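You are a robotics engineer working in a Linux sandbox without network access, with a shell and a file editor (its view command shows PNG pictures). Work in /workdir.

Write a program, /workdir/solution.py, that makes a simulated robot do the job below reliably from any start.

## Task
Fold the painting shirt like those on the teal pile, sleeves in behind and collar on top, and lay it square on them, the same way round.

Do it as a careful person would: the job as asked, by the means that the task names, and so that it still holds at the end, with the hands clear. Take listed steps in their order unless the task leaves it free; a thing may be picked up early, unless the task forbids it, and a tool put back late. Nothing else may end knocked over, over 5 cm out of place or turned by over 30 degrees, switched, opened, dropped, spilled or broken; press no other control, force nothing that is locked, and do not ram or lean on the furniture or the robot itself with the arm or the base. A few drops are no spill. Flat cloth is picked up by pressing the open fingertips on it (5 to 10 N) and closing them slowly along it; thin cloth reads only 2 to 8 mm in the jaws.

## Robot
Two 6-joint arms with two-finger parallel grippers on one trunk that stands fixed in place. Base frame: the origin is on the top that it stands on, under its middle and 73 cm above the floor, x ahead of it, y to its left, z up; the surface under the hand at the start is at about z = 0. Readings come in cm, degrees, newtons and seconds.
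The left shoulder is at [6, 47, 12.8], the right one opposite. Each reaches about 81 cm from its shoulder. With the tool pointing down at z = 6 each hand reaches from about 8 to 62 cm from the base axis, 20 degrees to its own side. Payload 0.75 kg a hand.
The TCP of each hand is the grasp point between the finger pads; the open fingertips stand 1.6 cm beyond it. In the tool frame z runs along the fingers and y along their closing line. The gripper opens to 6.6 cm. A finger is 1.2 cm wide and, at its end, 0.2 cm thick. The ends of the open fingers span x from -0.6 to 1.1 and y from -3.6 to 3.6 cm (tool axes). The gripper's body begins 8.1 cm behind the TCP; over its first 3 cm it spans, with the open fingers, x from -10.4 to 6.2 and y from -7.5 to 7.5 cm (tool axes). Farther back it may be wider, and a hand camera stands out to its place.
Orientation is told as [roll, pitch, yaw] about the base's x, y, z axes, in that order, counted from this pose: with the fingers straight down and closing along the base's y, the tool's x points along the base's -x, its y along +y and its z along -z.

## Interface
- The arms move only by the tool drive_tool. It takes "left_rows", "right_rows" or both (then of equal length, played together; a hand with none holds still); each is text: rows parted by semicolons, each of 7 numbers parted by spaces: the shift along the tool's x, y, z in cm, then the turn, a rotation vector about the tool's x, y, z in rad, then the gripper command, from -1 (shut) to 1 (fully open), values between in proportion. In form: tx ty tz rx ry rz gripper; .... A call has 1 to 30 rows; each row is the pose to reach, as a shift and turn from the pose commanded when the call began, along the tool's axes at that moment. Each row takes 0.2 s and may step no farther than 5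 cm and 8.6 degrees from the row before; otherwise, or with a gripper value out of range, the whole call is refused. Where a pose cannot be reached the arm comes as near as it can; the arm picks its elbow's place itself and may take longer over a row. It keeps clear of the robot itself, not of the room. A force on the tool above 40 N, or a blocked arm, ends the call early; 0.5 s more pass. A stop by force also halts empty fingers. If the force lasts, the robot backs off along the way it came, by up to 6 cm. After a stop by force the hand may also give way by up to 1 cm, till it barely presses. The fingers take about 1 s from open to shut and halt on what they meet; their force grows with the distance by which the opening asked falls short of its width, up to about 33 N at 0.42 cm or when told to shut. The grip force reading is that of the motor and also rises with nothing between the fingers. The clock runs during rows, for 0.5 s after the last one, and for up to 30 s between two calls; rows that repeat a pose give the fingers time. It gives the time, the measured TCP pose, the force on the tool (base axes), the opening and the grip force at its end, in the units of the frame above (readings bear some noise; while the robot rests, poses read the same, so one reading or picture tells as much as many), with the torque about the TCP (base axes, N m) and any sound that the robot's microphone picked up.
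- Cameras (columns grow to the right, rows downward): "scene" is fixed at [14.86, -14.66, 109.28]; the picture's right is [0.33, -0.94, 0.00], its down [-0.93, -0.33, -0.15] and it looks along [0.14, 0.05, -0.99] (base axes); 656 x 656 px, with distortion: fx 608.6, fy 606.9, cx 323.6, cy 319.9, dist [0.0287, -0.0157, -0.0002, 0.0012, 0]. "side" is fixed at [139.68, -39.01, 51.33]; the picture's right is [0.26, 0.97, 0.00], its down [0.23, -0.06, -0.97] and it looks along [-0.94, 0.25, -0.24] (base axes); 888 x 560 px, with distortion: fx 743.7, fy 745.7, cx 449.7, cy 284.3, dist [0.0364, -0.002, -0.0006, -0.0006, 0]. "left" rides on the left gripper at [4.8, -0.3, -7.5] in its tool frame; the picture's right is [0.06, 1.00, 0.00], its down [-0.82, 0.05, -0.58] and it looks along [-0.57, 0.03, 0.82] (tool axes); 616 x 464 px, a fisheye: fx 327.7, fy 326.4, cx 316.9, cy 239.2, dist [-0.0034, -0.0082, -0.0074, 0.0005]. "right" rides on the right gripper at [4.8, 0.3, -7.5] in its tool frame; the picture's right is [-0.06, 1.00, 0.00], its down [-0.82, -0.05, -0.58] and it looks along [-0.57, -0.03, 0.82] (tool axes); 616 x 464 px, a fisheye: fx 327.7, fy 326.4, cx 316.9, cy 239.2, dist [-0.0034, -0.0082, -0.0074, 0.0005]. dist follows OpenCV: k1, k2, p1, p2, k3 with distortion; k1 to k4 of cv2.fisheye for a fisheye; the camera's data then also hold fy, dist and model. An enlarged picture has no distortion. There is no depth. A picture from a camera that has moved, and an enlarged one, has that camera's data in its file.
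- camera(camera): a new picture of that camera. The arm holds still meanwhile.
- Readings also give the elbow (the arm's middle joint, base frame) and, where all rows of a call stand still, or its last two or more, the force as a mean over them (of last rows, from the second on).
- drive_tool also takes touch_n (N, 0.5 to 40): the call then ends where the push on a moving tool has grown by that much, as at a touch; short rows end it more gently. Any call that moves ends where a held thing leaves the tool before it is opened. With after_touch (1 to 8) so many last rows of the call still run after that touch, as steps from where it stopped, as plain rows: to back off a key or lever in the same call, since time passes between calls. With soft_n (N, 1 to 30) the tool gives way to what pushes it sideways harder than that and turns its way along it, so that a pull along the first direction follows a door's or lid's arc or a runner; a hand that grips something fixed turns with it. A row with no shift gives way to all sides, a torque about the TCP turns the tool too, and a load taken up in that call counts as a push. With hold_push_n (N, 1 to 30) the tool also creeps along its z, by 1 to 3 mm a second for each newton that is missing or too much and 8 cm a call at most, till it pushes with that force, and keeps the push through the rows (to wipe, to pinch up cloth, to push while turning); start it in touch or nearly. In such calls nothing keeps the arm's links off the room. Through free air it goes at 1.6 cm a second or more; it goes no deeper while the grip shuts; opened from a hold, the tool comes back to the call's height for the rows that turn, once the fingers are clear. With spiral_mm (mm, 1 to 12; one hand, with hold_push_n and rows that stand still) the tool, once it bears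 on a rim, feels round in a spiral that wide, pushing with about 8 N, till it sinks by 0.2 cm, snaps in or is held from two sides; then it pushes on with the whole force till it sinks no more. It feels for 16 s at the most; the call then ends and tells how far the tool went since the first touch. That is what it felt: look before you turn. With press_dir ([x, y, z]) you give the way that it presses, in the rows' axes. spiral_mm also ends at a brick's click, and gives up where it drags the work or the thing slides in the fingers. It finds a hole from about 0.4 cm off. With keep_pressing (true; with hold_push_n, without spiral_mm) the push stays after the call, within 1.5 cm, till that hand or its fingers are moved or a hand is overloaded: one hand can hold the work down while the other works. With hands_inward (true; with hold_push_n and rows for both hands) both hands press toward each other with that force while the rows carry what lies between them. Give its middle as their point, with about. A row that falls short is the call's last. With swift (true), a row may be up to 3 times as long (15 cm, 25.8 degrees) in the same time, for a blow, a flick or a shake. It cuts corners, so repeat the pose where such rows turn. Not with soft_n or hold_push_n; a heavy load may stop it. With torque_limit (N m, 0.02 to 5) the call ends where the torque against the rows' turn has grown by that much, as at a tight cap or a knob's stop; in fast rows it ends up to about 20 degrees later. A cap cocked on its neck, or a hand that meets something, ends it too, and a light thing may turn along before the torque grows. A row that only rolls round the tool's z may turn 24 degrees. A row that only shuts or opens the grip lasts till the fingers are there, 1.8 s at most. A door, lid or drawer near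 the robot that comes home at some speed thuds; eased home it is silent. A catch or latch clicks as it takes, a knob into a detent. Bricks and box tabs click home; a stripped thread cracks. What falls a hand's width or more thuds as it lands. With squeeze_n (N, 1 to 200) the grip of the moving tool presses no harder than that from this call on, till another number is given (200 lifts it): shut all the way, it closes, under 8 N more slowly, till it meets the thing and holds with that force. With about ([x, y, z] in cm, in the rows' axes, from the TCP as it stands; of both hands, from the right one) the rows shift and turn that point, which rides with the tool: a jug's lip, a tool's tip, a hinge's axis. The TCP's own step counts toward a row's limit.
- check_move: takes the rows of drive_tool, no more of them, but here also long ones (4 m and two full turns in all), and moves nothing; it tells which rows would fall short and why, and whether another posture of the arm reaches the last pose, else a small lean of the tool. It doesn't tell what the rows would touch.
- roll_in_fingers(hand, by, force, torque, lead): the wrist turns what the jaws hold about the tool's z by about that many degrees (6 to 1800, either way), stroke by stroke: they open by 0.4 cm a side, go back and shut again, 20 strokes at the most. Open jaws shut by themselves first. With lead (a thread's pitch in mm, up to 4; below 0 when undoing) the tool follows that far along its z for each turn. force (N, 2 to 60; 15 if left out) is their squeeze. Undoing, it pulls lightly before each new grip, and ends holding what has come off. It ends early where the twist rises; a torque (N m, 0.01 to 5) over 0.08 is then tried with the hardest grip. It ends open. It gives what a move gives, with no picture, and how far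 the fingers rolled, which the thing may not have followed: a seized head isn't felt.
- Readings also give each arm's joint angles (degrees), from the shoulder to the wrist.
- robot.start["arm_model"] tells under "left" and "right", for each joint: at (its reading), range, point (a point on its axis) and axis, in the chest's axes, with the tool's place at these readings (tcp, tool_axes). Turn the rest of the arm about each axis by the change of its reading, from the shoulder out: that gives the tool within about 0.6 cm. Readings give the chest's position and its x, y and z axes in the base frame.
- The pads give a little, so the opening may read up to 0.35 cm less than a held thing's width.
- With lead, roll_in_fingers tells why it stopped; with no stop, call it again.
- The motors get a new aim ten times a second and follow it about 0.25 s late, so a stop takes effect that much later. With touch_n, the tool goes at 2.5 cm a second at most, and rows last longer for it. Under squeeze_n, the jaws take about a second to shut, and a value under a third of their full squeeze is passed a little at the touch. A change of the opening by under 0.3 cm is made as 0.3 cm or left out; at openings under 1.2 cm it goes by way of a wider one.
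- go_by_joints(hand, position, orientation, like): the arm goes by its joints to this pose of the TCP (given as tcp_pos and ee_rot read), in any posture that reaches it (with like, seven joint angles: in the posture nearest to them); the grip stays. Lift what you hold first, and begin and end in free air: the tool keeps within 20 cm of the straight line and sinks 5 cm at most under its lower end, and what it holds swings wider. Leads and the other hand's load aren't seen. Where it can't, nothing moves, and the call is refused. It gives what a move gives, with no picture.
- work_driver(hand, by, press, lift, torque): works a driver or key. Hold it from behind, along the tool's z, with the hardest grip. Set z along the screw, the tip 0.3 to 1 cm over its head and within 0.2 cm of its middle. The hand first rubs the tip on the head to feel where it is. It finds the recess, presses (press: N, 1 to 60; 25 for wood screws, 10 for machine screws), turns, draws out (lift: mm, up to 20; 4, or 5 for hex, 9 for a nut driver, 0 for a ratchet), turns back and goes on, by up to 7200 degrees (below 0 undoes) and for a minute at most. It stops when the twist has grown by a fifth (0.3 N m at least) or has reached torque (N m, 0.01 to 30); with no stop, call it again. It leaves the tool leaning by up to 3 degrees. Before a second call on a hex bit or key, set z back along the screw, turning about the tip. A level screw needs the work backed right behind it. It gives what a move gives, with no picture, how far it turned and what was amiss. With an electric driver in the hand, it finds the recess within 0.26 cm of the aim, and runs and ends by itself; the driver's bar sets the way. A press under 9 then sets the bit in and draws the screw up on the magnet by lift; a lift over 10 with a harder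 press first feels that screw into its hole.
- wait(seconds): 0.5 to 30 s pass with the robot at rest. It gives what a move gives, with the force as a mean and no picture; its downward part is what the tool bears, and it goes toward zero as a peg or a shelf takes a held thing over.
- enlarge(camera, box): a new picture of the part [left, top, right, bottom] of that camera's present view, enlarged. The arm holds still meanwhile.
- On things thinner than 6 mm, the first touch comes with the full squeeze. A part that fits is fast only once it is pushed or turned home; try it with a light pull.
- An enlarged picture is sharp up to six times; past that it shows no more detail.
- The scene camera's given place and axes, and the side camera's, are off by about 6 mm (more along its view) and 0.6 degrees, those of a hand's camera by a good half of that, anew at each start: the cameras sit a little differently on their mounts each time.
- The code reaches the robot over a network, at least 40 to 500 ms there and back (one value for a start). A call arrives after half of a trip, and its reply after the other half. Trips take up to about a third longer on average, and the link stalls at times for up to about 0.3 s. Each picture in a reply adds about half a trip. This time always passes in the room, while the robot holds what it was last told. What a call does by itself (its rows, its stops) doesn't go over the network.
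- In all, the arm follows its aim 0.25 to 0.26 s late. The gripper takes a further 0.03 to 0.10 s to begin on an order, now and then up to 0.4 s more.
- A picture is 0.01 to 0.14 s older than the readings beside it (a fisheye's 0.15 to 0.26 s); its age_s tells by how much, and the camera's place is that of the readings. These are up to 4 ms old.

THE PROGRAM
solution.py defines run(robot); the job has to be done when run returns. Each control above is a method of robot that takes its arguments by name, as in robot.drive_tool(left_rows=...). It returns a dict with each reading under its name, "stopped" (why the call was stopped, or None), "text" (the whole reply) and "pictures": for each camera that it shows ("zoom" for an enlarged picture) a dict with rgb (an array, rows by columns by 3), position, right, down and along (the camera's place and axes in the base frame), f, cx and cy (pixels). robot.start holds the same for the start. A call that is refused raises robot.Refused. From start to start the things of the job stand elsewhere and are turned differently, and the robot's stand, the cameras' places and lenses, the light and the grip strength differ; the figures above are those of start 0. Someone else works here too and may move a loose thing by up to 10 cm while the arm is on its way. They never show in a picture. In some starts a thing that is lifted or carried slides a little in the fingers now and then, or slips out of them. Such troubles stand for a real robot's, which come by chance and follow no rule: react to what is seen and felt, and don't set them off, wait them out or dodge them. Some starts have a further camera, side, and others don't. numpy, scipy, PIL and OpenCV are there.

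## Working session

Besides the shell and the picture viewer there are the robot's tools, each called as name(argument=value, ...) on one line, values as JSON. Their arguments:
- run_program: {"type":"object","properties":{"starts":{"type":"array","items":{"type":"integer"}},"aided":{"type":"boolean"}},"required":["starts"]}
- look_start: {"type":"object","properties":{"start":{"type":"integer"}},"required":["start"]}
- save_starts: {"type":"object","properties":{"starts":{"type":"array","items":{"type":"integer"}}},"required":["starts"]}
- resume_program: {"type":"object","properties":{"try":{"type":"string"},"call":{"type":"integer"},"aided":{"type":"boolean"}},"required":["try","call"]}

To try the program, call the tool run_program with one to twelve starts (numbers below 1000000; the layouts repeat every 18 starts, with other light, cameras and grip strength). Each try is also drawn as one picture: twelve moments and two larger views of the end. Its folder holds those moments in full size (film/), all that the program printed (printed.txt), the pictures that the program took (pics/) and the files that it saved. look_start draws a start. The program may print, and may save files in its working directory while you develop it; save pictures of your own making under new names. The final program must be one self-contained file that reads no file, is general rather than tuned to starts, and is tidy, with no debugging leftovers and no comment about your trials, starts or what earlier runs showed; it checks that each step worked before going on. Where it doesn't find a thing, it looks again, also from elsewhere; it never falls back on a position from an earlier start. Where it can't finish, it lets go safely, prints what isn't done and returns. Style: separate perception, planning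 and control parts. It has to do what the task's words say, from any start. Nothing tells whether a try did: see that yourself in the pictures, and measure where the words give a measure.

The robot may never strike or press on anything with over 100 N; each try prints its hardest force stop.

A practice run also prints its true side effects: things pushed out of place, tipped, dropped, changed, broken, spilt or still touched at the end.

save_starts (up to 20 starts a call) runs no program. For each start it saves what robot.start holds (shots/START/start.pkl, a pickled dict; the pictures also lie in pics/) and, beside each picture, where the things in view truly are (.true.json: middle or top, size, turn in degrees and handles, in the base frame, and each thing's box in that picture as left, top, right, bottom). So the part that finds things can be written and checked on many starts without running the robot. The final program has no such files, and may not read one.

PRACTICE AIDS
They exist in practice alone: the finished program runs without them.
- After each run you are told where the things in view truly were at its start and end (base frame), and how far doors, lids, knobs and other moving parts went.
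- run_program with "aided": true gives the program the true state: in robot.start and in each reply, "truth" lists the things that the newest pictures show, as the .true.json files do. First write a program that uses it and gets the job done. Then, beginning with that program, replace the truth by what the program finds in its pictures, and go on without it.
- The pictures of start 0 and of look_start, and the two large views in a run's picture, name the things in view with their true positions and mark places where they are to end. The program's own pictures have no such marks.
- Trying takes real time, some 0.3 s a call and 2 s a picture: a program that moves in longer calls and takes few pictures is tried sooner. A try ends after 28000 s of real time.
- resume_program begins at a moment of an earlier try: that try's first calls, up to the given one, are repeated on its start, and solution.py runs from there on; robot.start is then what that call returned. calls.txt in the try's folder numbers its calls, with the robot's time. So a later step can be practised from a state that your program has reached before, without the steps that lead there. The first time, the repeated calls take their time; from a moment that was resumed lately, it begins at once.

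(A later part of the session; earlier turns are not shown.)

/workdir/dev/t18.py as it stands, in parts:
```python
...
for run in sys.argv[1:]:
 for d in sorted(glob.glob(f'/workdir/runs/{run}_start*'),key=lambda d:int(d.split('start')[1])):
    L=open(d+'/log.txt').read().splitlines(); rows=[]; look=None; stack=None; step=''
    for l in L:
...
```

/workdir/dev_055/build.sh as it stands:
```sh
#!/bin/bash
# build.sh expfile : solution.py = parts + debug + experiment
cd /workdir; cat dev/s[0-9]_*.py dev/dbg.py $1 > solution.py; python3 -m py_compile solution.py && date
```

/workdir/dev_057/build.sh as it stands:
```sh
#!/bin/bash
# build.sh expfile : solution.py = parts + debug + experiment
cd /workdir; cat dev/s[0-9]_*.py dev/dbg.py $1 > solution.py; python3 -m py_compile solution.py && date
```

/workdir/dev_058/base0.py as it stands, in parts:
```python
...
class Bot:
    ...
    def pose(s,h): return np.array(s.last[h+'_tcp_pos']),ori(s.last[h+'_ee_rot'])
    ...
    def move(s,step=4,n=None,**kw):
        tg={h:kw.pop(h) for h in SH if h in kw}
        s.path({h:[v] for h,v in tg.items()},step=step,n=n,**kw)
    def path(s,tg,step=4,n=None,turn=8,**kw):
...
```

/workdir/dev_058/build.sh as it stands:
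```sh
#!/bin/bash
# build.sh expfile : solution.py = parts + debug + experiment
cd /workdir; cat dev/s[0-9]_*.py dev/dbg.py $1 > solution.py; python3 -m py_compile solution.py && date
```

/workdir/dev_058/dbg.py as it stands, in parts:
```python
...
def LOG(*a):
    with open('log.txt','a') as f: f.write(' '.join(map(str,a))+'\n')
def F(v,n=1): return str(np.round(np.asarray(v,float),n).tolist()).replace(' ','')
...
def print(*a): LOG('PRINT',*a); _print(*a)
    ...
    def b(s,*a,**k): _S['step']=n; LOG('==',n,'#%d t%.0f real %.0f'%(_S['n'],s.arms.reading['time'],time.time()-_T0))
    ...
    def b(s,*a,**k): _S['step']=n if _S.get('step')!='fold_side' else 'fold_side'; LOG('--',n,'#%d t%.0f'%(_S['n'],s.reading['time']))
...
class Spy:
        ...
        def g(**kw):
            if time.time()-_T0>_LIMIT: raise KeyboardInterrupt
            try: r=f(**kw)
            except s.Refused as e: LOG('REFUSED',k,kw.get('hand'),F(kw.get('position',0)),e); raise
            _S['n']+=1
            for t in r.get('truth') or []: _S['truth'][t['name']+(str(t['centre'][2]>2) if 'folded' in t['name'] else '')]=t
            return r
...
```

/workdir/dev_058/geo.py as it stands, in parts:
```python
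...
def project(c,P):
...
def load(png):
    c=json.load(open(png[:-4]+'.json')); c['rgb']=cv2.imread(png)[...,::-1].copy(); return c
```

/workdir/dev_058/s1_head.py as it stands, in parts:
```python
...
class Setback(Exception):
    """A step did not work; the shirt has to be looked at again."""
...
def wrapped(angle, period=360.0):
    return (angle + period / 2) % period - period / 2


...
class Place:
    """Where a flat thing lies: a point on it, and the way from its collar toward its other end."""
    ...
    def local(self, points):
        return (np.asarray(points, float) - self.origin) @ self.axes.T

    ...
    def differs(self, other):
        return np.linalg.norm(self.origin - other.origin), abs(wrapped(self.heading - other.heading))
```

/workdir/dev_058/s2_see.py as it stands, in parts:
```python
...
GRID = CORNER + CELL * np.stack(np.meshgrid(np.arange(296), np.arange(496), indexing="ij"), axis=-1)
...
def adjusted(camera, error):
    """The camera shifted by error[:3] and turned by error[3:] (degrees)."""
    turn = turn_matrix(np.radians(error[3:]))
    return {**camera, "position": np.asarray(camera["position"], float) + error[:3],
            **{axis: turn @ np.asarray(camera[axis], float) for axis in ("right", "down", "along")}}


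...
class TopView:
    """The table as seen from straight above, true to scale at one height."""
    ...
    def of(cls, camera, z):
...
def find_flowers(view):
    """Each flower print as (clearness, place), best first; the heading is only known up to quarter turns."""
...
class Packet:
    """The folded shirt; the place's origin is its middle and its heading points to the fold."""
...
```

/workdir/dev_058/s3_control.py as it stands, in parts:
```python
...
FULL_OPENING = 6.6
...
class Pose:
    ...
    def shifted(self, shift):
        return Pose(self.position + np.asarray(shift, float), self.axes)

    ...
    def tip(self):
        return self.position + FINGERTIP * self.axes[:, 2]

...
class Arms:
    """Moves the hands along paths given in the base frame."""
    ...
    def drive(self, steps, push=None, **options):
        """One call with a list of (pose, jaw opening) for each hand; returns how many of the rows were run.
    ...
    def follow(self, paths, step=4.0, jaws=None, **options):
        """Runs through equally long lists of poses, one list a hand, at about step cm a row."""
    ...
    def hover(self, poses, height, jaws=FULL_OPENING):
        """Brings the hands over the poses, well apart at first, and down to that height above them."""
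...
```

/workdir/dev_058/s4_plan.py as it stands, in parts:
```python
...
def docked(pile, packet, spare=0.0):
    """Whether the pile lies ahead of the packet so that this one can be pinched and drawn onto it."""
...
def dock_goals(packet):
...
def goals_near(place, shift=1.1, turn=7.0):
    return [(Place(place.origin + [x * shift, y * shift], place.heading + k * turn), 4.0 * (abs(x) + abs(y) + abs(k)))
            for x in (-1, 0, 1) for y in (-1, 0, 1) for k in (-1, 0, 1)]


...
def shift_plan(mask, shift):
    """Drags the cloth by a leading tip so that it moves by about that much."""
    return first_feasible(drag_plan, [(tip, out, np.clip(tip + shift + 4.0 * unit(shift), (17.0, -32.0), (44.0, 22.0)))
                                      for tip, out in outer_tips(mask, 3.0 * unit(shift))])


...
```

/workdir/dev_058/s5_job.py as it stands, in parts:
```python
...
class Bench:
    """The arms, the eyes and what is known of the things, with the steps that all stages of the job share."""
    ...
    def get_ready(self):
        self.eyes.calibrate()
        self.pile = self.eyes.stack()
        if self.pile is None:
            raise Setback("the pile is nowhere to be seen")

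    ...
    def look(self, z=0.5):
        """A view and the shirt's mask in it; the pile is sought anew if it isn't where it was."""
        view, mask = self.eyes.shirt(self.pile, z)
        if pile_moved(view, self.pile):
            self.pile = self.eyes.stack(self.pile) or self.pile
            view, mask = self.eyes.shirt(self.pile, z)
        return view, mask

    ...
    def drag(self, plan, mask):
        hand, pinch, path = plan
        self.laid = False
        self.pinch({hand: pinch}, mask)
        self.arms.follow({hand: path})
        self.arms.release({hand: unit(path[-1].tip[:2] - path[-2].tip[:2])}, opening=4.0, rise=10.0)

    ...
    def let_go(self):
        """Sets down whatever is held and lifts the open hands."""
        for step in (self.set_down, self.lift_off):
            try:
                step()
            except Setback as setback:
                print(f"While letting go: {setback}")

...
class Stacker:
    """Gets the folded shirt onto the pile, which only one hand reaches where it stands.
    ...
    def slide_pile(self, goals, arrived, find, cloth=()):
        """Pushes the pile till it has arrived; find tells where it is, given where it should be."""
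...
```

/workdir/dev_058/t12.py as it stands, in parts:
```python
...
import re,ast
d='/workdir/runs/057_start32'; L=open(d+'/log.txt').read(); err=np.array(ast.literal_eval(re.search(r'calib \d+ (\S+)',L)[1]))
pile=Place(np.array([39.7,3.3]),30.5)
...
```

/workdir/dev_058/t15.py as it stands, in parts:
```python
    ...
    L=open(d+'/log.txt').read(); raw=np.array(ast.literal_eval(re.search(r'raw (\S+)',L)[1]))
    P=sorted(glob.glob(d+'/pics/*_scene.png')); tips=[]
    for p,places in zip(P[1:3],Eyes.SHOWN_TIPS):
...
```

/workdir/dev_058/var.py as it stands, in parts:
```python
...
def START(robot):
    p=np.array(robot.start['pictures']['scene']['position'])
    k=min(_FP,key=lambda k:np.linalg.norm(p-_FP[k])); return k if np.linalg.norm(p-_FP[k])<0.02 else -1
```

```bash
cd /workdir/dev; cat lib.py; ls ../runs/058_start15/pics | tr '\n' ' ' | cut -c1-1500; echo; ls ../runs/058_start15 | grep "^v" | tr '\n' ' '
```

```text
import time,glob,sys,json,pickle
sys.path.insert(0,'/workdir/dev')
from geo import load; from mont import mont
exec(''.join(open(f).read() for f in sorted(glob.glob('/workdir/dev/s[0-9]_*.py'))))
def picture(cam,z,box=(0,56,-32,36),k=2):
    px=project(cam,lifted(GRID,z)).astype('f4'); im=cv2.remap(np.ascontiguousarray(cam['rgb'][...,::-1]),px[...,0],px[...,1],cv2.INTER_LINEAR); return im
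class Draw:
    def __init__(s,im,box=(0,56,-32,36),k=1.5):
        s.b=box; s.k=k/CELL; i0,i1,j0,j1=[int((v-CORNER[n//2])/CELL) for n,v in enumerate(box)]
        s.im=cv2.resize(im[i0:i1,j0:j1][::-1,::-1],None,fx=k,fy=k)
    def p(s,q): return (int((s.b[3]-q[1]-CELL/2)*s.k),int((s.b[1]-q[0]-CELL/2)*s.k))
    def dot(s,q,c=(0,0,255),r=2): cv2.circle(s.im,s.p(q),r,c,-1)
    def line(s,P,c=(0,0,255),closed=False): cv2.polylines(s.im,[np.array([s.p(q) for q in P])],closed,c,1)
000_left.json 000_left.png 000_right.json 000_right.png 000_scene.json 000_scene.png 000_side.json 000_side.png 003_scene.json 003_scene.png 004_scene.json 004_scene.png 005_scene.json 005_scene.png 008_left.json 008_left.png 020_scene.json 020_scene.png 025_left.json 025_left.png 026_right.json 026_right.png 044_scene.json 044_scene.png 049_left.json 049_left.png 050_right.json 050_right.png 068_scene.json 068_scene.png 069_scene.json 069_scene.png 080_scene.json 080_scene.png 083_right.json 083_right.png 089_left.json 089_left.png 090_right.json 090_right.png 101_scene.json 101_scene.png 109_scene.json 109_scene.png 112_right.json 112_right.png 124_scene.json 124_scene.png 128_right.json 128_right.png 129_left.json 129_left.png 139_scene.json 139_scene.png 147_scene.json 147_scene.png 151_left.json 151_left.png 152_right.json 152_right.png 162_scene.json 162_scene.png 170_scene.json 170_scene.png 173_right.json 173_right.png 186_scene.json 186_scene.png 189_right.json 189_right.png 191_scene.json 191_scene.png 202_scene.json 202_scene.png 213_scene.json 213_scene.png 214_scene.json 214_scene.png 217_right.json 217_right.png 222_left.json 222_left.png 223_right.json 223_right.png 236_scene.json 236_scene.png 239_scene.json 239_scene.png 246_scene.json 246_scene.png 249_right.json 249_right.png 251_side.json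 251_side.png 252_scene.json 252_scene.png 263_scene.json 263_scene.png 274_scene.json 274_scene.png 285_scene.json 285_scene.png 295_scene.json 295_scene.png 305_scene.js

v004_.png v005_run.png v017_seek_collar.png v036_lay_out.png v055_lay_out.png v056_fold_side.png v065_fold_side.png v083_fold_side.png v090_fold_side.png v103_fold_side.png v117_fold_side.png v124_fold_in_half.png v138_fold_in_half.png v145_turn_packet.png v160_turn_packet.png v165_dock_pile.png v175_dock_pile.png v185_dock_pile.png v186_lay_on_pile.png v207_lay_on_pile.png v210_lay_on_pile.png v217_lay_on_pile.png v222_laid.png v223_return_pile.png v233_return_pile.png v243_return_pile.png v253_return_pile.png v263_return_pile.png v273_return_pile.png v283_return_pile.png 
```

```bash
cd /workdir; B=18,60,-18,24 S=0.9 C=4 ONLY=12,15,19,20 python3 dev/b.py 058 lay_on_pile 99
```

```text
(no output)
```

View /workdir/dev/m1.png

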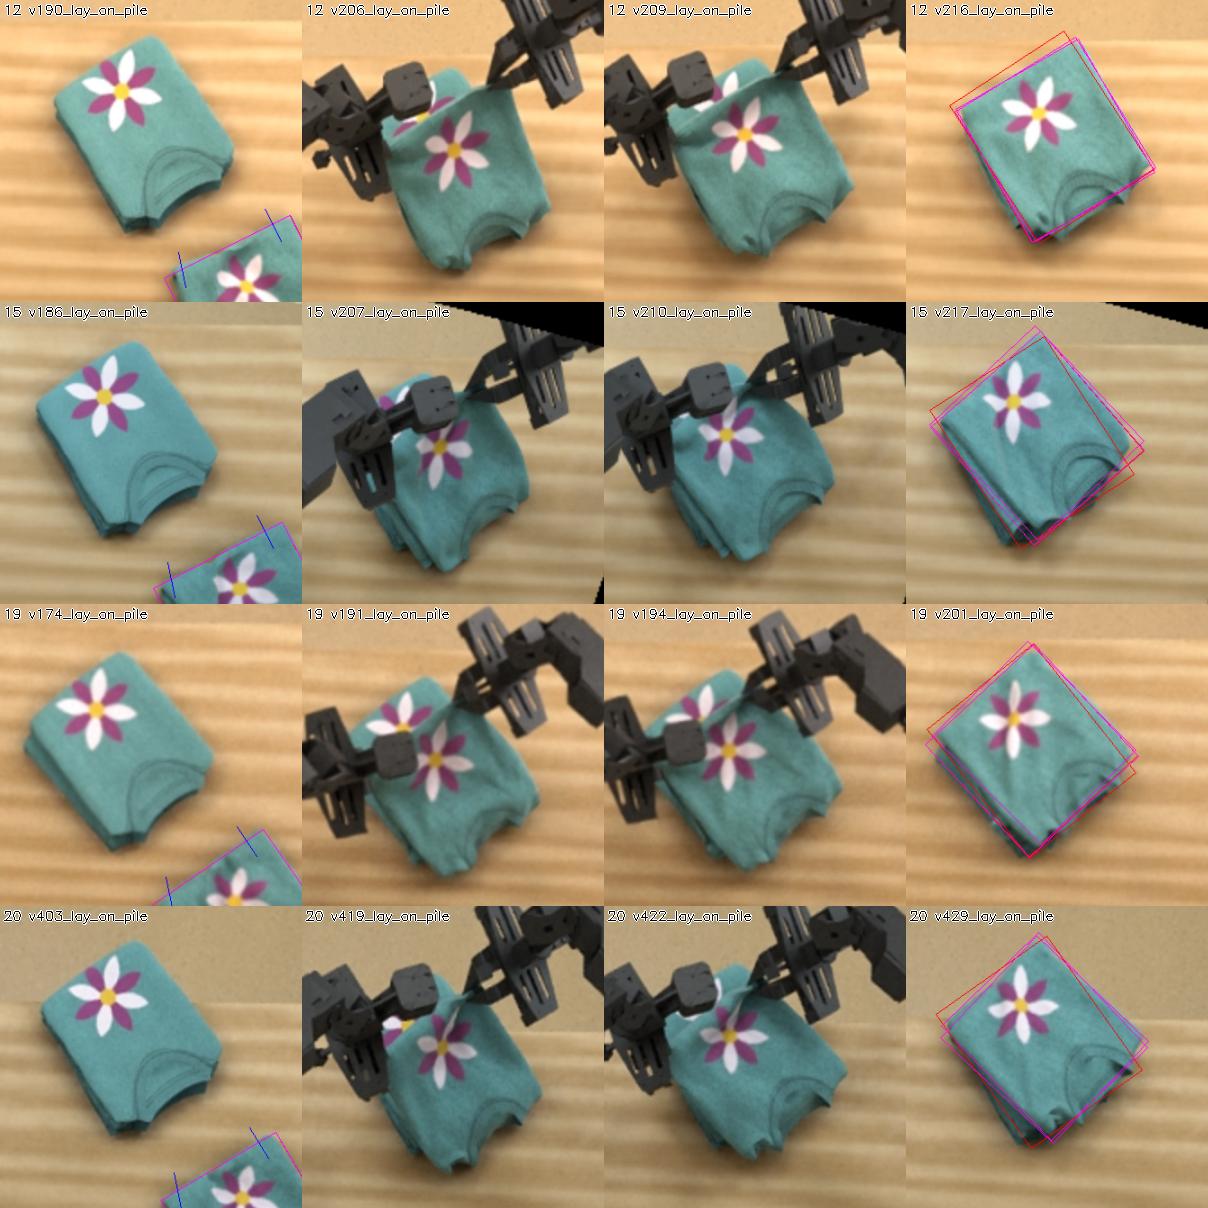

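```bash
cd /workdir/dev; cat > t19.py <<'E'
"""flower heading at the climb's checkpoints against the true skew"""
from lib import *
import re,ast,os
A=ast.literal_eval
for run in sys.argv[1:]:
 for d in sorted(glob.glob(f'/workdir/runs/{run}_start*'),key=lambda d:int(d.split('start')[1])):
    L=open(d+'/log.txt').read()
    if 'MISS' not in L: continue
    err=np.array(A(re.search(r'calib \d+ (\S+)',L)[1])); P=[p for p in sorted(glob.glob(d+'/pics/*_scene.png'))]
    V=[v for v in sorted(glob.glob(d+'/v*.png')) if 'laid' not in v]; J=[i for i,v in enumerate(V) if 'lay_on_pile' in v]
    off=len(P)-len(V); pre=L[:L.index('MISS')]; pile=A(re.findall(r'^stack (\S+)',pre,re.M)[-1]); pile=Place(np.array(pile[:2]),pile[2]); pk=A(re.findall(r'^PACKET (\S+)',pre,re.M)[-1])
    out=[]
    for j,z in zip(J[:4],(1.5,9.5,7.1,6.2)):
        view=TopView.of(adjusted(load(P[j+2]),err),z); fl=sorted([f for _,f in find_flowers(view)],key=lambda f:pile.local(f.origin)[0])
        out.append('%+.1f'%wrapped(fl[0].heading-(pk[2] if z<2 else pile.heading),90) if fl else '?')
    sk=[A(n)[1]-A(m)[1] for m,n in re.findall(r'(?:MISS|ONPILE).*mid(\S+).*neck(\S+)',L)]
    print(run,d.split('start')[1],off,'flower',out,'true',np.round(-np.degrees(np.array(sk)/11.),0))
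E
python3 t19.py 058
```

```text
058 12 2 flower ['-3.0', '-8.0', '-5.6', '-4.1'] true [-5. -4. -5.]
058 13 2 flower ['+2.0', '-2.1', '+2.2', '+5.8'] true [1. 2. 5.]
058 14 2 flower ['+4.1', '-1.2', '+2.1', '+5.0'] true [-3. -2.  3.]
058 15 2 flower ['+2.1', '+3.9', '+8.0', '+11.8'] true [10.  9. 11.]
058 17 2 flower ['+5.0', '+6.0', '+4.7', '+2.8'] true [ 1. -1. -2.]
058 18 2 flower ['-0.1', '+1.9', '-1.5', '+0.8'] true [4. 6. 5.]
058 19 2 flower ['+2.0', '-0.1', '+5.3', '+8.2'] true [3. 4. 6.]
058 20 2 flower ['+3.1', '-1.2', '+6.7', '+11.4'] true [ 7. 11. 14.]
058 21 2 flower ['-0.1', '+0.6', '+2.3', '+6.1'] true [6. 7. 8.]
058 22 2 flower ['-1.0', '-13.3', '-7.4', '+1.6'] true [-1.  2.  4.]
058 23 2 flower ['+1.0', '+1.9', '+7.0', '+3.8'] true [6. 7. 4.]
```

```bash
cd /workdir/dev; python3 t17.py 058; for s in 14 18 19 22; do echo "# $s"; grep "^box\|^FINAL" ../runs/058_start$s/log.txt | tail -n 7 | cut -c1-150; done
```

```text
## 12 0.25
   l20 w-90 s0 l26 t46 c-2.3      at [36 56] felt 1.0 z [1.4, 1.4, 1.1] F [8] dshear [ 0.3 -1.5 -2. ] 
   l20 w-90 s0 l10 t-25 c3.1      at [29 32] felt 1.0 z [1.2, 1.1] F [8] dshear [0.4 0.9 1. ] 
   l20 w-90 s0 l10 t9 c-1.2       at [33 23] felt 0.8 z [1.1, 0.9] F [10] dshear [-0.5 -0.8 -1. ] 
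   r28 w90 s0 l20 t-12 c0.8       at [46 -8] felt -0.1 z [-0.0, 0.2] F [18] dshear [0.5 1.  0. ] 
   l20 w90 s1 l24 t-26 c1.4       at [34  7] felt 1.0 z [1.4, 1.3] F [7] dshear [-0.3 -0.2  1. ] 
## 13 0.25
   l20 w-90 s2 l38 t38 c-1.3      at [30 53] felt 1.2 z [1.5, 1.4] F [8] dshear [ 0.1 -0.8 -3. ] 
   l20 w-90 s-2 l23 t6 c-0.3      at [27 35] felt 1.2 z [1.5, 1.3] F [8] dshear [-0.7 -0.6  1. ] 
   r20 w90 s0 l9 t-27 c3.9        at [48 -8] felt 0.3 z [0.4, 0.6] F [12] dshear [ 1.  2. -4.] 
   l20 w-90 s-3 l9 t16 c-2.5      at [34 23] felt 0.6 z [0.8, 0.7] F [8] dshear [-0.4 -0.9  1. ] 
   r35 w90 s0 l24 t-14 c0.8       at [48 -8] felt 0.4 z [0.5, 1.9] F [8] dshear [0.4 2.2 2. ] 
   l20 w90 s0 l8 t22 c-3.9        at [40 12] felt 0.6 z [0.8, 1.0] F [12] dshear [-0.4 -0.4 -1. ] 
   l20 w90 s1 l8 t-28 c4.3        at [35 19] felt 0.7 z [0.9, 1.0] F [7] dshear [ 0.1 -0.1  1. ] 
## 14 0.5
   l20 w-90 s0 l14 t-24 c2.3      at [33 52] felt 1.0 z [1.7, 1.4] F [8] dshear [-0.2 -2.  -3. ] 
   l20 w-90 s1 l24 t38 c-2.1      at [35 39] felt 1.0 z [1.5, 1.4] F [8] dshear [-0.4 -0.1 -2. ] 
   r20 w90 s0 l15 t-36 c3.1       at [43 -9] felt 1.1 z [1.7, 1.6] F [16] dshear [0.5 1.1 0. ] 
   l20 w90 s2 l22 t39 c-2.3       at [36  4] felt 0.7 z [1.3, 2.7] F [21] dshear [-0.8  4.8 13. ] 
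   l20 w-90 s0 l6 t22 c-4.6       at [33 47] felt 1.2 z [1.7, 1.6] F [7] dshear [ 1.  -3.3 12. ] 
   l20 w90 s2 l10 t-11 c1.4       at [46 19] felt 0.8 z [1.3, 1.2] F [10] dshear [-0.3 -0.2 -3. ] 
   l20 w-90 s0 l4 t11 c-3.1       at [30 49] felt 1.2 z [1.8, 1.6] F [6] dshear [ 0.3 -0.   2. ] 
   l20 w90 s0 l3 t5 c-2.3         at [46 24] felt 0.7 z [1.1, 1.8] F [16] dshear [0.1 0.2 0. ] 
   l20 w-90 s0 l3 t11 c-4.6       at [28 44] felt 1.4 z [2.0, 1.8] F [7] dshear [ 0.1 -0.5  0. ] 
   l20 w90 s2 l8 t-17 c2.7        at [46 22] felt 0.6 z [1.0, 1.6] F [12] dshear [-0.4  1.1 -7. ] 
   l20 w-180 s-1 l4 t3 c-0.9      at [54 40] felt 0.5 z [1.1, 0.9] F [12] dshear [-1. -0. -2.] 
## 15 0.5
   l20 w-90 s4 l36 t48 c-1.7      at [37 51] felt 0.9 z [1.5, 1.4] F [8] dshear [ 0.8 -1.   0. ] 
   l20 w-90 s-1 l21 t19 c-1.2     at [31 36] felt 1.1 z [1.7, 1.4] F [9] dshear [-0.7 -0.6  0. ] 
   r20 w90 s0 l14 t-32 c3.1       at [47 -6] felt 0.6 z [1.1, 1.0] F [15] dshear [ 0.3  1.3 -5. ] 
   l15 w90 s0 l20 t-12 c0.8       at [36  4] felt 0.6 z [1.0, 2.0] F [15] dshear [-0.5  1.5  0. ] 
   l20 w-90 s0 l15 t18 c-1.5      at [44 46] felt 0.7 z [1.2, 1.1] F [8] dshear [ 1.3 -2.5  3. ] 
   l15 w90 s0 l10 t25 c-3.1       at [40  7] felt 0.6 z [1.2, 1.4] F [9] dshear [0.1 2.  3. ] 
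   l20 w90 s3 l10 t-35 c4.4       at [37 15] felt 0.6 z [1.1, 1.4] F [8] dshear [-0.7  0.3 -2. ] 
   l20 w-180 s0 l3 t0 c-0.0       at [50 31] felt 0.3 z [0.9, 0.7] F [13] dshear [-1.2 -0.1  0. ] 
## 16 0.25
   l20 w-90 s-2 l39 t22 c-0.7     at [28 54] felt 1.5 z [1.8, 1.8, 1.8] F [2] dshear [-0.4 -2.3  0. ] STOP
   l20 w-90 s0 l15 t-45 c3.9      at [31 43] felt 1.2 z [1.5, 1.5] F [8] dshear [0.4 0.4 1. ] 
   l20 w-90 s-4 l14 t24 c-2.2     at [37 28] felt 0.7 z [0.9, 1.0] F [10] dshear [-0.3  0.4  0. ] 
   r20 w90 s0 l18 t-22 c1.5       at [47 -8] felt 0.6 z [0.9, 0.9] F [16] dshear [ 0.4  1.5 -3. ] 
   l15 w90 s0 l23 t5 c-0.3        at [38  6] felt 0.6 z [0.7, 0.8] F [7] dshear [-0.   0.1 -2. ] 
## 17 0.25
   l20 w-90 s-2 l47 t15 c-0.4     at [35 58] felt 0.9 z [1.1, 1.6, 1.6] F [1] dshear [-0.4 -1.5 -4. ] STOP
   l20 w-90 s0 l15 t-36 c3.1      at [35 37] felt 1.1 z [1.1, 1.4] F [7] dshear [0.2 0.6 1. ] 
   l20 w-90 s0 l4 t-8 c2.3        at [44 21] felt 0.2 z [0.5, 0.5] F [9] dshear [-0.   0.2 -1. ] 
   l20 w-90 s0 l8 t9 c-1.5        at [40 17] felt 0.3 z [0.3, 0.6] F [10] dshear [0.2 0.7 1. ] 
   r20 w90 s0 l21 t-13 c0.8       at [ 44 -15] felt 0.9 z [1.1, 1.1] F [18] dshear [-0.1 -0.2 -1. ] 
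   r35 w90 s0 l4 t5 c-1.5         at [39  4] felt 1.3 z [1.3, 1.4] F [17] dshear [0. 0. 1.] 
   l20 w90 s1 l24 t7 c-0.4        at [38  8] felt 0.8 z [1.0, 1.0] F [7] dshear [0.2 0.8 0. ] 
## 18 0.5
   l20 w-90 s0 l18 t-22 c1.5      at [32 60] felt 0.8 z [1.2, 1.3] F [7] dshear [-0.1 -1.6 -4. ] 
   l20 w-90 s-1 l27 t28 c-1.3     at [35 42] felt 0.9 z [1.4, 1.2] F [8] dshear [-0.2 -0.2  0. ] 
   r20 w90 s0 l20 t-35 c2.3       at [43 -9] felt 0.2 z [0.6, 0.7] F [17] dshear [-0.1  1.9  1. ] 
   l20 w90 s3 l27 t41 c-2.0       at [35  8] felt 0.6 z [1.1, 1.8] F [14] dshear [-0.3  2.   8. ] 
   l15 w-180 s1 l7 t13 c-2.3      at [56 50] felt 0.1 z [0.6, 0.6] F [10] dshear [-0.5 -0.3  1. ] 
## 19 0.5
   l20 w-90 s-1 l44 t38 c-1.1     at [31 61] felt 0.9 z [1.6, 1.3] F [7] dshear [ 0.   0.4 -4. ] 
   l20 w-90 s-1 l21 t18 c-1.1     at [27 37] felt 1.2 z [1.7, 1.5] F [7] dshear [-0.8 -2.  -3. ] 
   r20 w90 s0 l14 t-32 c3.1       at [46 -5] felt 0.8 z [1.2, 1.2] F [13] dshear [1.  2.4 0. ] 
   l20 w90 s2 l30 t-6 c0.2        at [35  6] felt 0.7 z [1.2, 1.7, 1.6] F [9] dshear [-1.  2.  5.] 
   l20 w-180 s-3 l6 t6 c-1.3      at [51 42] felt 0.4 z [0.9, 0.9] F [9] dshear [-0.  -0.1  0. ] 
## 20 0.25
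   l20 w-90 s0 l40 t42 c-1.4      at [32 56] felt 1.0 z [1.4, 1.3] F [7] dshear [ 0.2 -0.3  1. ] 
   l20 w-90 s-1 l23 t6 c-0.3      at [27 36] felt 1.0 z [1.5, 1.2] F [9] dshear [-0.6 -0.6 -2. ] 
   r20 w90 s0 l6 t-25 c5.4        at [47 -8] felt 0.8 z [0.8, 1.0] F [11] dshear [ 0.3  1.  -3. ] 
   r35 w90 s0 l14 t0 c-0.0        at [44 -4] felt 1.2 z [1.3, 1.8] F [5] dshear [0.  0.1 0. ] 
   l15 w90 s1 l24 t-35 c1.9       at [37  7] felt 0.1 z [0.4, 0.4] F [6] dshear [-0.  -0.5 -2. ] 
## 21 0.25
   l20 w-90 s-4 l34 t27 c-1.0     at [39 47] felt 1.0 z [1.3, 1.1] F [6] dshear [ 0.1 -0.3  0. ] 
   l15 w-180 s0 l9 t-5 c0.8       at [54 27] felt 0.2 z [0.4, 0.3] F [10] dshear [-0.7 -0.5  0. ] 
   l20 w-90 s-4 l17 t2 c-0.2      at [27 30] felt 0.8 z [1.0, 0.9] F [7] dshear [-0.4  0.2 -1. ] 
   r20 w90 s0 l16 t-59 c4.6       at [46 -9] felt 0.6 z [0.7, 0.8] F [13] dshear [ 0.3  0.3 -1. ] 
   l20 w90 s-1 l17 t6 c-0.5       at [34  5] felt 0.8 z [0.9, 1.7] F [7] dshear [0.  0.9 0. ] 
   l20 w90 s-1 l4 t-7 c2.1        at [35 19] felt 0.8 z [1.0, 1.0] F [6] dshear [ 0.1 -0.1 -1. ] 
## 22 0.5
   l20 w-90 s0 l36 t33 c-1.2      at [29 52] felt 1.3 z [1.8, 1.7] F [7] dshear [ 0.1 -1.5  2. ] 
   l20 w-90 s0 l12 t-29 c3.1      at [32 38] felt 1.0 z [1.5, 1.5] F [8] dshear [-0.1  0.4 -1. ] 
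   l20 w-90 s-1 l11 t28 c-3.2     at [32 28] felt 1.1 z [1.6, 1.6] F [8] dshear [-0.4 -0.3  1. ] 
   r20 w90 s0 l8 t-22 c3.9        at [46 -5] felt 0.8 z [1.1, 2.0] F [12] dshear [ 0.6  2.4 -8. ] 
   l20 w-90 s-1 l11 t9 c-1.0      at [31 25] felt 0.8 z [1.2, 1.2] F [7] dshear [-0.  -1.9  3. ] 
   r20 w90 s0 l16 t-10 c0.8       at [46 -8] felt 0.8 z [1.2, 1.3] F [17] dshear [0.4 1.8 2. ] 
   l15 w90 s2 l20 t-16 c1.0       at [36  6] felt 0.2 z [0.6, 1.4] F [18] dshear [-1.1  2.   0. ] 
   l20 w-180 s-3 l5 t13 c-3.1     at [49 35] felt 0.3 z [0.7, 0.8] F [9] dshear [-0.2 -0.5  1. ] 
## 23 0.5
   l20 w-90 s4 l32 t46 c-1.8      at [29 47] felt 1.4 z [2.0, 1.9] F [7] dshear [0.4 0.1 0. ] 
   l20 w-90 s1 l23 t15 c-0.9      at [27 34] felt 1.3 z [1.7, 1.6] F [8] dshear [-0.5 -0.9 -2. ] 
   r20 w90 s0 l18 t-11 c0.8       at [ 44 -10] felt 0.4 z [0.9, 1.0] F [16] dshear [0.2 1.1 0. ] 
   r20 w90 s0 l3 t-2 c0.8         at [35  4] felt 0.4 z [0.7, 1.0] F [14] dshear [ 0.   0.1 -1. ] 
   l15 w90 s2 l17 t-29 c2.3       at [33  5] felt 0.6 z [1.2, 1.4] F [13] dshear [-0.8  1.3  1. ] 
   l20 w-90 s0 l6 t11 c-2.3       at [33 45] felt 1.2 z [1.7, 1.8] F [7] dshear [ 0.5 -2.4  4. ] 
   l20 w90 s2 l6 t9 c-1.9         at [28 15] felt 0.6 z [1.2, 1.1] F [8] dshear [0.2 0.1 0. ] 
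# 14
box [37.3,37.5,17.6] [21.9,19.5] out 1.7 ['[37.5,36.5,-1.0]', '[38.6,37.8,19.0]']
box [38.7,34.4,26.4] [22.0,19.4] out 1.2 ['[38.6,33.6,5.0]', '[39.9,35.0,27.0]']
box [38.8,35.2,30.8] [22.0,19.5] out 1.2 ['[38.8,34.2,9.0]', '[40.1,35.9,31.0]']
box [40.0,33.1,38.6] [22.2,19.3] out 1.0 ['[40.0,32.7,15.0]', '[41.3,34.1,37.0]']
box [38.8,38.1,4.6] [20.9,20.6] out 1.1 ['[38.5,36.2,-1.0]', '[39.8,38.3,14.0]']
box [34.4,38.2,8.6] [20.8,20.9] out 0.9 ['[34.7,36.4,-2.0]', '[35.0,38.5,11.0]']
FINAL REL mid[-0.3,0.9] hem[[-9.2,-4.0],[-10.3,5.4]] cuffs[[-3.5,6.0],[-0.2,-0.7]] neck[-11.0,0.7] top7.5 [34.4,38.2,8.6] home [34.5,38.8,14.6]
# 18
box [14.0,-10.5,23.0] [21.6,18.2] out 0.5 ['[38.2,4.4,25.0]', '[39.4,4.1,24.0]']
box [38.7,3.5,27.1] [20.6,18.9] out 0.3 ['[38.2,4.4,25.0]', '[39.4,4.1,23.0]']
box [38.7,3.5,27.4] [20.6,18.9] out 0.3 ['[38.2,4.4,25.0]', '[39.4,4.1,23.0]']
box [37.6,20.9,-18.7] [21.0,19.5] out 0.4 ['[36.9,20.1,-21.0]', '[38.1,20.8,-22.0]']
box [41.1,47.2,2.2] [21.5,22.8] out 2.3 ['[41.2,44.7,-16.0]', '[42.6,47.5,-9.0]']
box [32.7,46.4,10.2] [20.8,22.3] out 1.5 ['[33.8,44.0,-2.0]', '[34.0,46.8,6.0]']
FINAL REL mid[-2.1,2.3] hem[[-11.4,-0.3],[-10.8,6.3]] cuffs[[-8.4,6.6],[1.5,-3.6]] neck[-12.8,0.9] top7.7 [32.7,46.4,10.2] home [34.1,47.0,15.2]
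# 19
box [14.5,-11.0,34.5] [21.3,18.7] out 1.0 ['[37.7,7.6,42.0]', '[39.1,6.4,38.0]']
box [39.5,6.4,42.9] [21.2,20.6] out 0.5 ['[37.7,7.6,42.0]', '[39.1,6.4,38.0]']
box [39.5,6.4,42.7] [21.2,20.6] out 0.5 ['[37.7,7.6,42.0]', '[39.1,6.4,38.0]']
box [34.6,18.4,5.3] [21.4,19.0] out 1.8 ['[33.3,17.0,4.0]', '[34.5,17.7,0.0]']
box [36.7,45.8,-20.3] [21.5,22.2] out 1.0 ['[35.2,42.8,-28.0]', '[36.6,45.0,-27.0]']
box [31.4,48.2,-21.3] [22.1,22.2] out 0.4 ['[30.3,45.1,-24.0]', '[31.5,47.3,-23.0]']
FINAL REL mid[-0.2,2.7] hem[[-8.5,-0.1],[-7.4,12.1]] cuffs[[-5.2,7.7],[-0.5,2.4]] neck[-11.3,1.1] top7.4 [31.4,48.2,-21.3] home [31.0,47.9,-7.3]
# 22
box [16.0,-12.5,36.0] [20.7,19.1] out 0.3 ['[39.7,3.5,30.0]', '[41.1,3.5,30.0]']
box [40.3,3.5,30.8] [21.0,18.9] out 0.5 ['[39.7,3.5,30.0]', '[41.1,3.5,30.0]']
box [40.4,3.5,31.1] [21.0,18.8] out 0.6 ['[39.7,3.5,30.0]', '[41.1,3.5,30.0]']
box [33.7,18.9,15.2] [21.0,19.0] out 0.5 ['[33.6,16.6,11.0]', '[35.0,18.0,13.0]']
box [34.3,37.2,-21.0] [21.5,21.8] out 0.9 ['[33.8,33.9,-30.0]', '[35.8,36.3,-28.0]']
box [28.3,38.8,-14.0] [20.9,21.7] out 0.4 ['[28.7,35.8,-19.0]', '[29.8,38.1,-16.0]']
FINAL REL mid[-1.1,1.3] hem[[-10.5,0.6],[-10.9,5.6]] cuffs[[-5.8,2.8],[-0.8,-4.1]] neck[-11.5,0.3] top7.3 [28.3,38.8,-14.0] home [30.3,38.9,-1.0]
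```

```bash
cd /workdir; B=16,54,20,62 S=0.95 C=4 python3 dev/b.py 058 return_pile -1
```

```text
(no output)
```

View /workdir/dev/m1.png

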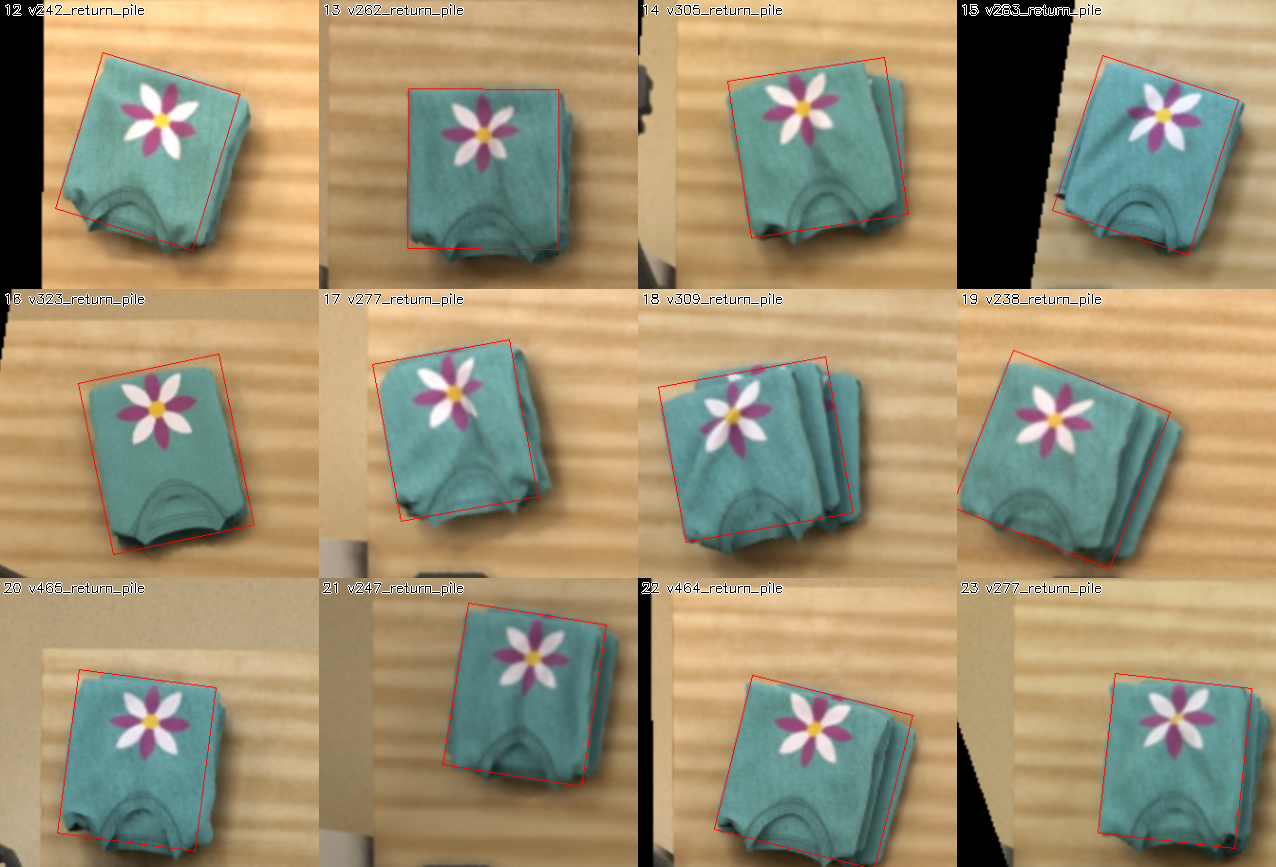

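```bash
cd /workdir; cat > dev/exp_push.py <<'E'
def experiment(robot):
    s=START(robot); g=globals(); rng=np.random.default_rng(s+SEED); b=Bench(robot); b.get_ready(); st=Stacker(b); st.home=b.pile; arms=b.arms
    for _ in range(3):
        view,mask=b.look()
        if GRID[mask][:,1].max()<-6: break
        try: b.drag(shift_plan(mask,np.array([22.,-24.])-GRID[mask].mean(0)),mask)
        except Setback as e: LOG('PRINT',e); b.let_go()
    P={}; count=[0]
    def draw():
        P.update(tilt=rng.choice([0,3,6]),clear=rng.choice([0,0.15,0.3]),lean=rng.choice([14.,20.,26.]))
        g['PUSH_TILT']=P['tilt']; Arms.CLEARANCE=P['clear']; g['PUSH_LEANS']=(P['lean'],20.,28.,15.,35.)
    pp=plan_pushes
    def plan(*a,**k): draw(); return pp(*a,**k)
    g['plan_pushes']=plan
    def sweep(self,hand,path):
        LOG('PARAM',P['tilt'],P['clear'],P['lean'])
        self.hover({hand: path[0]}, 1.0)
        self.drive({hand: [(self.aim[hand], FULL_OPENING)] * 9}, 3.0)
        height = self.pose(hand).tip[2]
        if height > 2.0: raise Setback("the fingertips have come down on something")
        self.move({hand: path[0].shifted([0, 0, 11.0])})
        if height > -0.5: path = [pose.shifted([0, 0, height + self.CLEARANCE - pose.tip[2]]) for pose in path]
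        self.hover({hand: path[0]}, 0.0)
        self.follow({hand: path[1:-1]}, step=1.2)
        LOG('ATEND lean',F(self.pose(hand).lean),'want',F(path[-2].lean),'yaw %.0f'%self.pose(hand).yaw)
        if 'side' in robot.start['pictures'] and count[0]<8:
            count[0]+=1; c=project(robot.start['pictures']['side'],self.pose(hand).tip+[0,0,4.5]); r=60
            box=[int(np.clip(c[0]-r,0,760)),int(np.clip(c[1]-r,0,430))]; box+=[box[0]+2*r,box[1]+2*r]
            try: z=robot.enlarge(camera='side',box=box)['pictures']['zoom']; cv2.imwrite('z%02d_%s_t%d_c%.2f_l%d.png'%(count[0],hand[0],P['tilt'],P['clear'],np.linalg.norm(path[-2].lean)),z['rgb'][...,::-1])
            except robot.Refused as e: LOG('zoom',e)
        self.follow({hand: path[-1:]}, step=1.2)
        self.move({hand: path[-1].shifted([0, 0, 13.0])})
    Arms.sweep=sweep
    packet=Packet(Place(np.array([15.,-12.]),28.),np.array([10.8,9.5]),None,{})
    for k in range(3):
        for goals,arr in ((dock_goals(packet),lambda p: docked(p,packet)),(goals_near(st.home),lambda p: np.all(np.less(p.differs(st.home),(2.6,15.))))):
            try: st.slide_pile(goals,arr,b.eyes.stack)
            except Setback as e: LOG('PRINT',e); b.let_go()
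        if time.time()-_T0>700: break
SEED=0
E
dev/build.sh dev/exp_push.py; grep -l side shots/*/pics/*side.png 2>/dev/null | wc -l; ls shots/*/pics/*side.png | cut -d/ -f2 | sort -n | tr '\n' ' '; cat dev/smoke.py
```

```text
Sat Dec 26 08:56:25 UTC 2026
0
0 1 2 3 4 5 6 7 8 9 10 11 12 13 14 15 16 17 18 19 20 21 22 23 24 25 26 27 28 29 30 31 32 33 34 35 36 37 """smoke.py [start]: runs solution.py against a kinematic mock that always shows the start pictures"""
import sys,os,pickle,runpy,numpy as np,copy
from scipy.spatial.transform import Rotation as R
s=sys.argv[1] if len(sys.argv)>1 else '4'
os.makedirs('/tmp/smoke',exist_ok=True); os.chdir('/tmp/smoke'); os.system('rm -f /tmp/smoke/*')
D=np.diag([-1.,1,-1])
class Robot:
    class Refused(Exception): pass
    def __init__(s,st): s.start=st; s.st=copy.copy(st); s.n=0
    def _r(s):
        s.n+=1
        if s.n>int(os.environ.get('N',45)): raise KeyboardInterrupt
        s.st['time']=s.st.get('time',0)+1; s.st['stopped']=None; s.st['text']=''; return copy.copy(s.st)
    def camera(s,camera): return {'pictures':{camera:s.start['pictures'][camera]}}
    def wait(s,seconds): return s._r()
    def go_by_joints(s,hand,position,orientation,like=None):
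        s.st[hand+'_tcp_pos']=np.array(position); s.st[hand+'_ee_rot']=np.array(orientation); return s._r()
    def drive_tool(s,**k):
        for h in('left','right'):
            if h+'_rows' in k:
                r=np.array([[float(v) for v in row.split()] for row in k[h+'_rows'].split(';')]); A=R.from_euler('xyz',s.st[h+'_ee_rot'],degrees=True).as_matrix()@D
                d=np.diff(np.vstack([np.zeros(7),r]),axis=0); assert np.linalg.norm(d[:,:3],axis=1).max()<=5 and len(r)<=30 and np.abs(r[:,6]).max()<=1
                s.st[h+'_tcp_pos']=s.st[h+'_tcp_pos']+A@r[-1,:3]; s.st[h+'_ee_rot']=R.from_matrix(A@R.from_rotvec(r[-1,3:6]).as_matrix()@D).as_euler('xyz',degrees=True); s.st[h+'_opening']=max((r[-1,6]+1)*3.3,0.35)
        return s._r()
runpy.run_path('/workdir/solution.py')['run'](Robot(pickle.load(open(f'/workdir/shots/{s}/start.pkl','rb'))))
if os.path.exists('log.txt'): os.system("grep -v 'drive #' log.txt | cut -c1-150 | tail -%s"%os.environ.get('T',8))
```

```bash
cd /workdir; N=120 python3 dev/smoke.py 2>&1 | tail -8
```

```text
           ^^^^^^^^^^^^^
  File "/workdir/solution.py", line 2151, in __getattr__
    f=getattr(s._r,k)
AttributeError: 'Robot' object has no attribute 'enlarge'

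PRINT EXC AttributeError("'Robot' object has no attribute 'enlarge'")
END #46 real 1
EXC AttributeError("'Robot' object has no attribute 'enlarge'")
```

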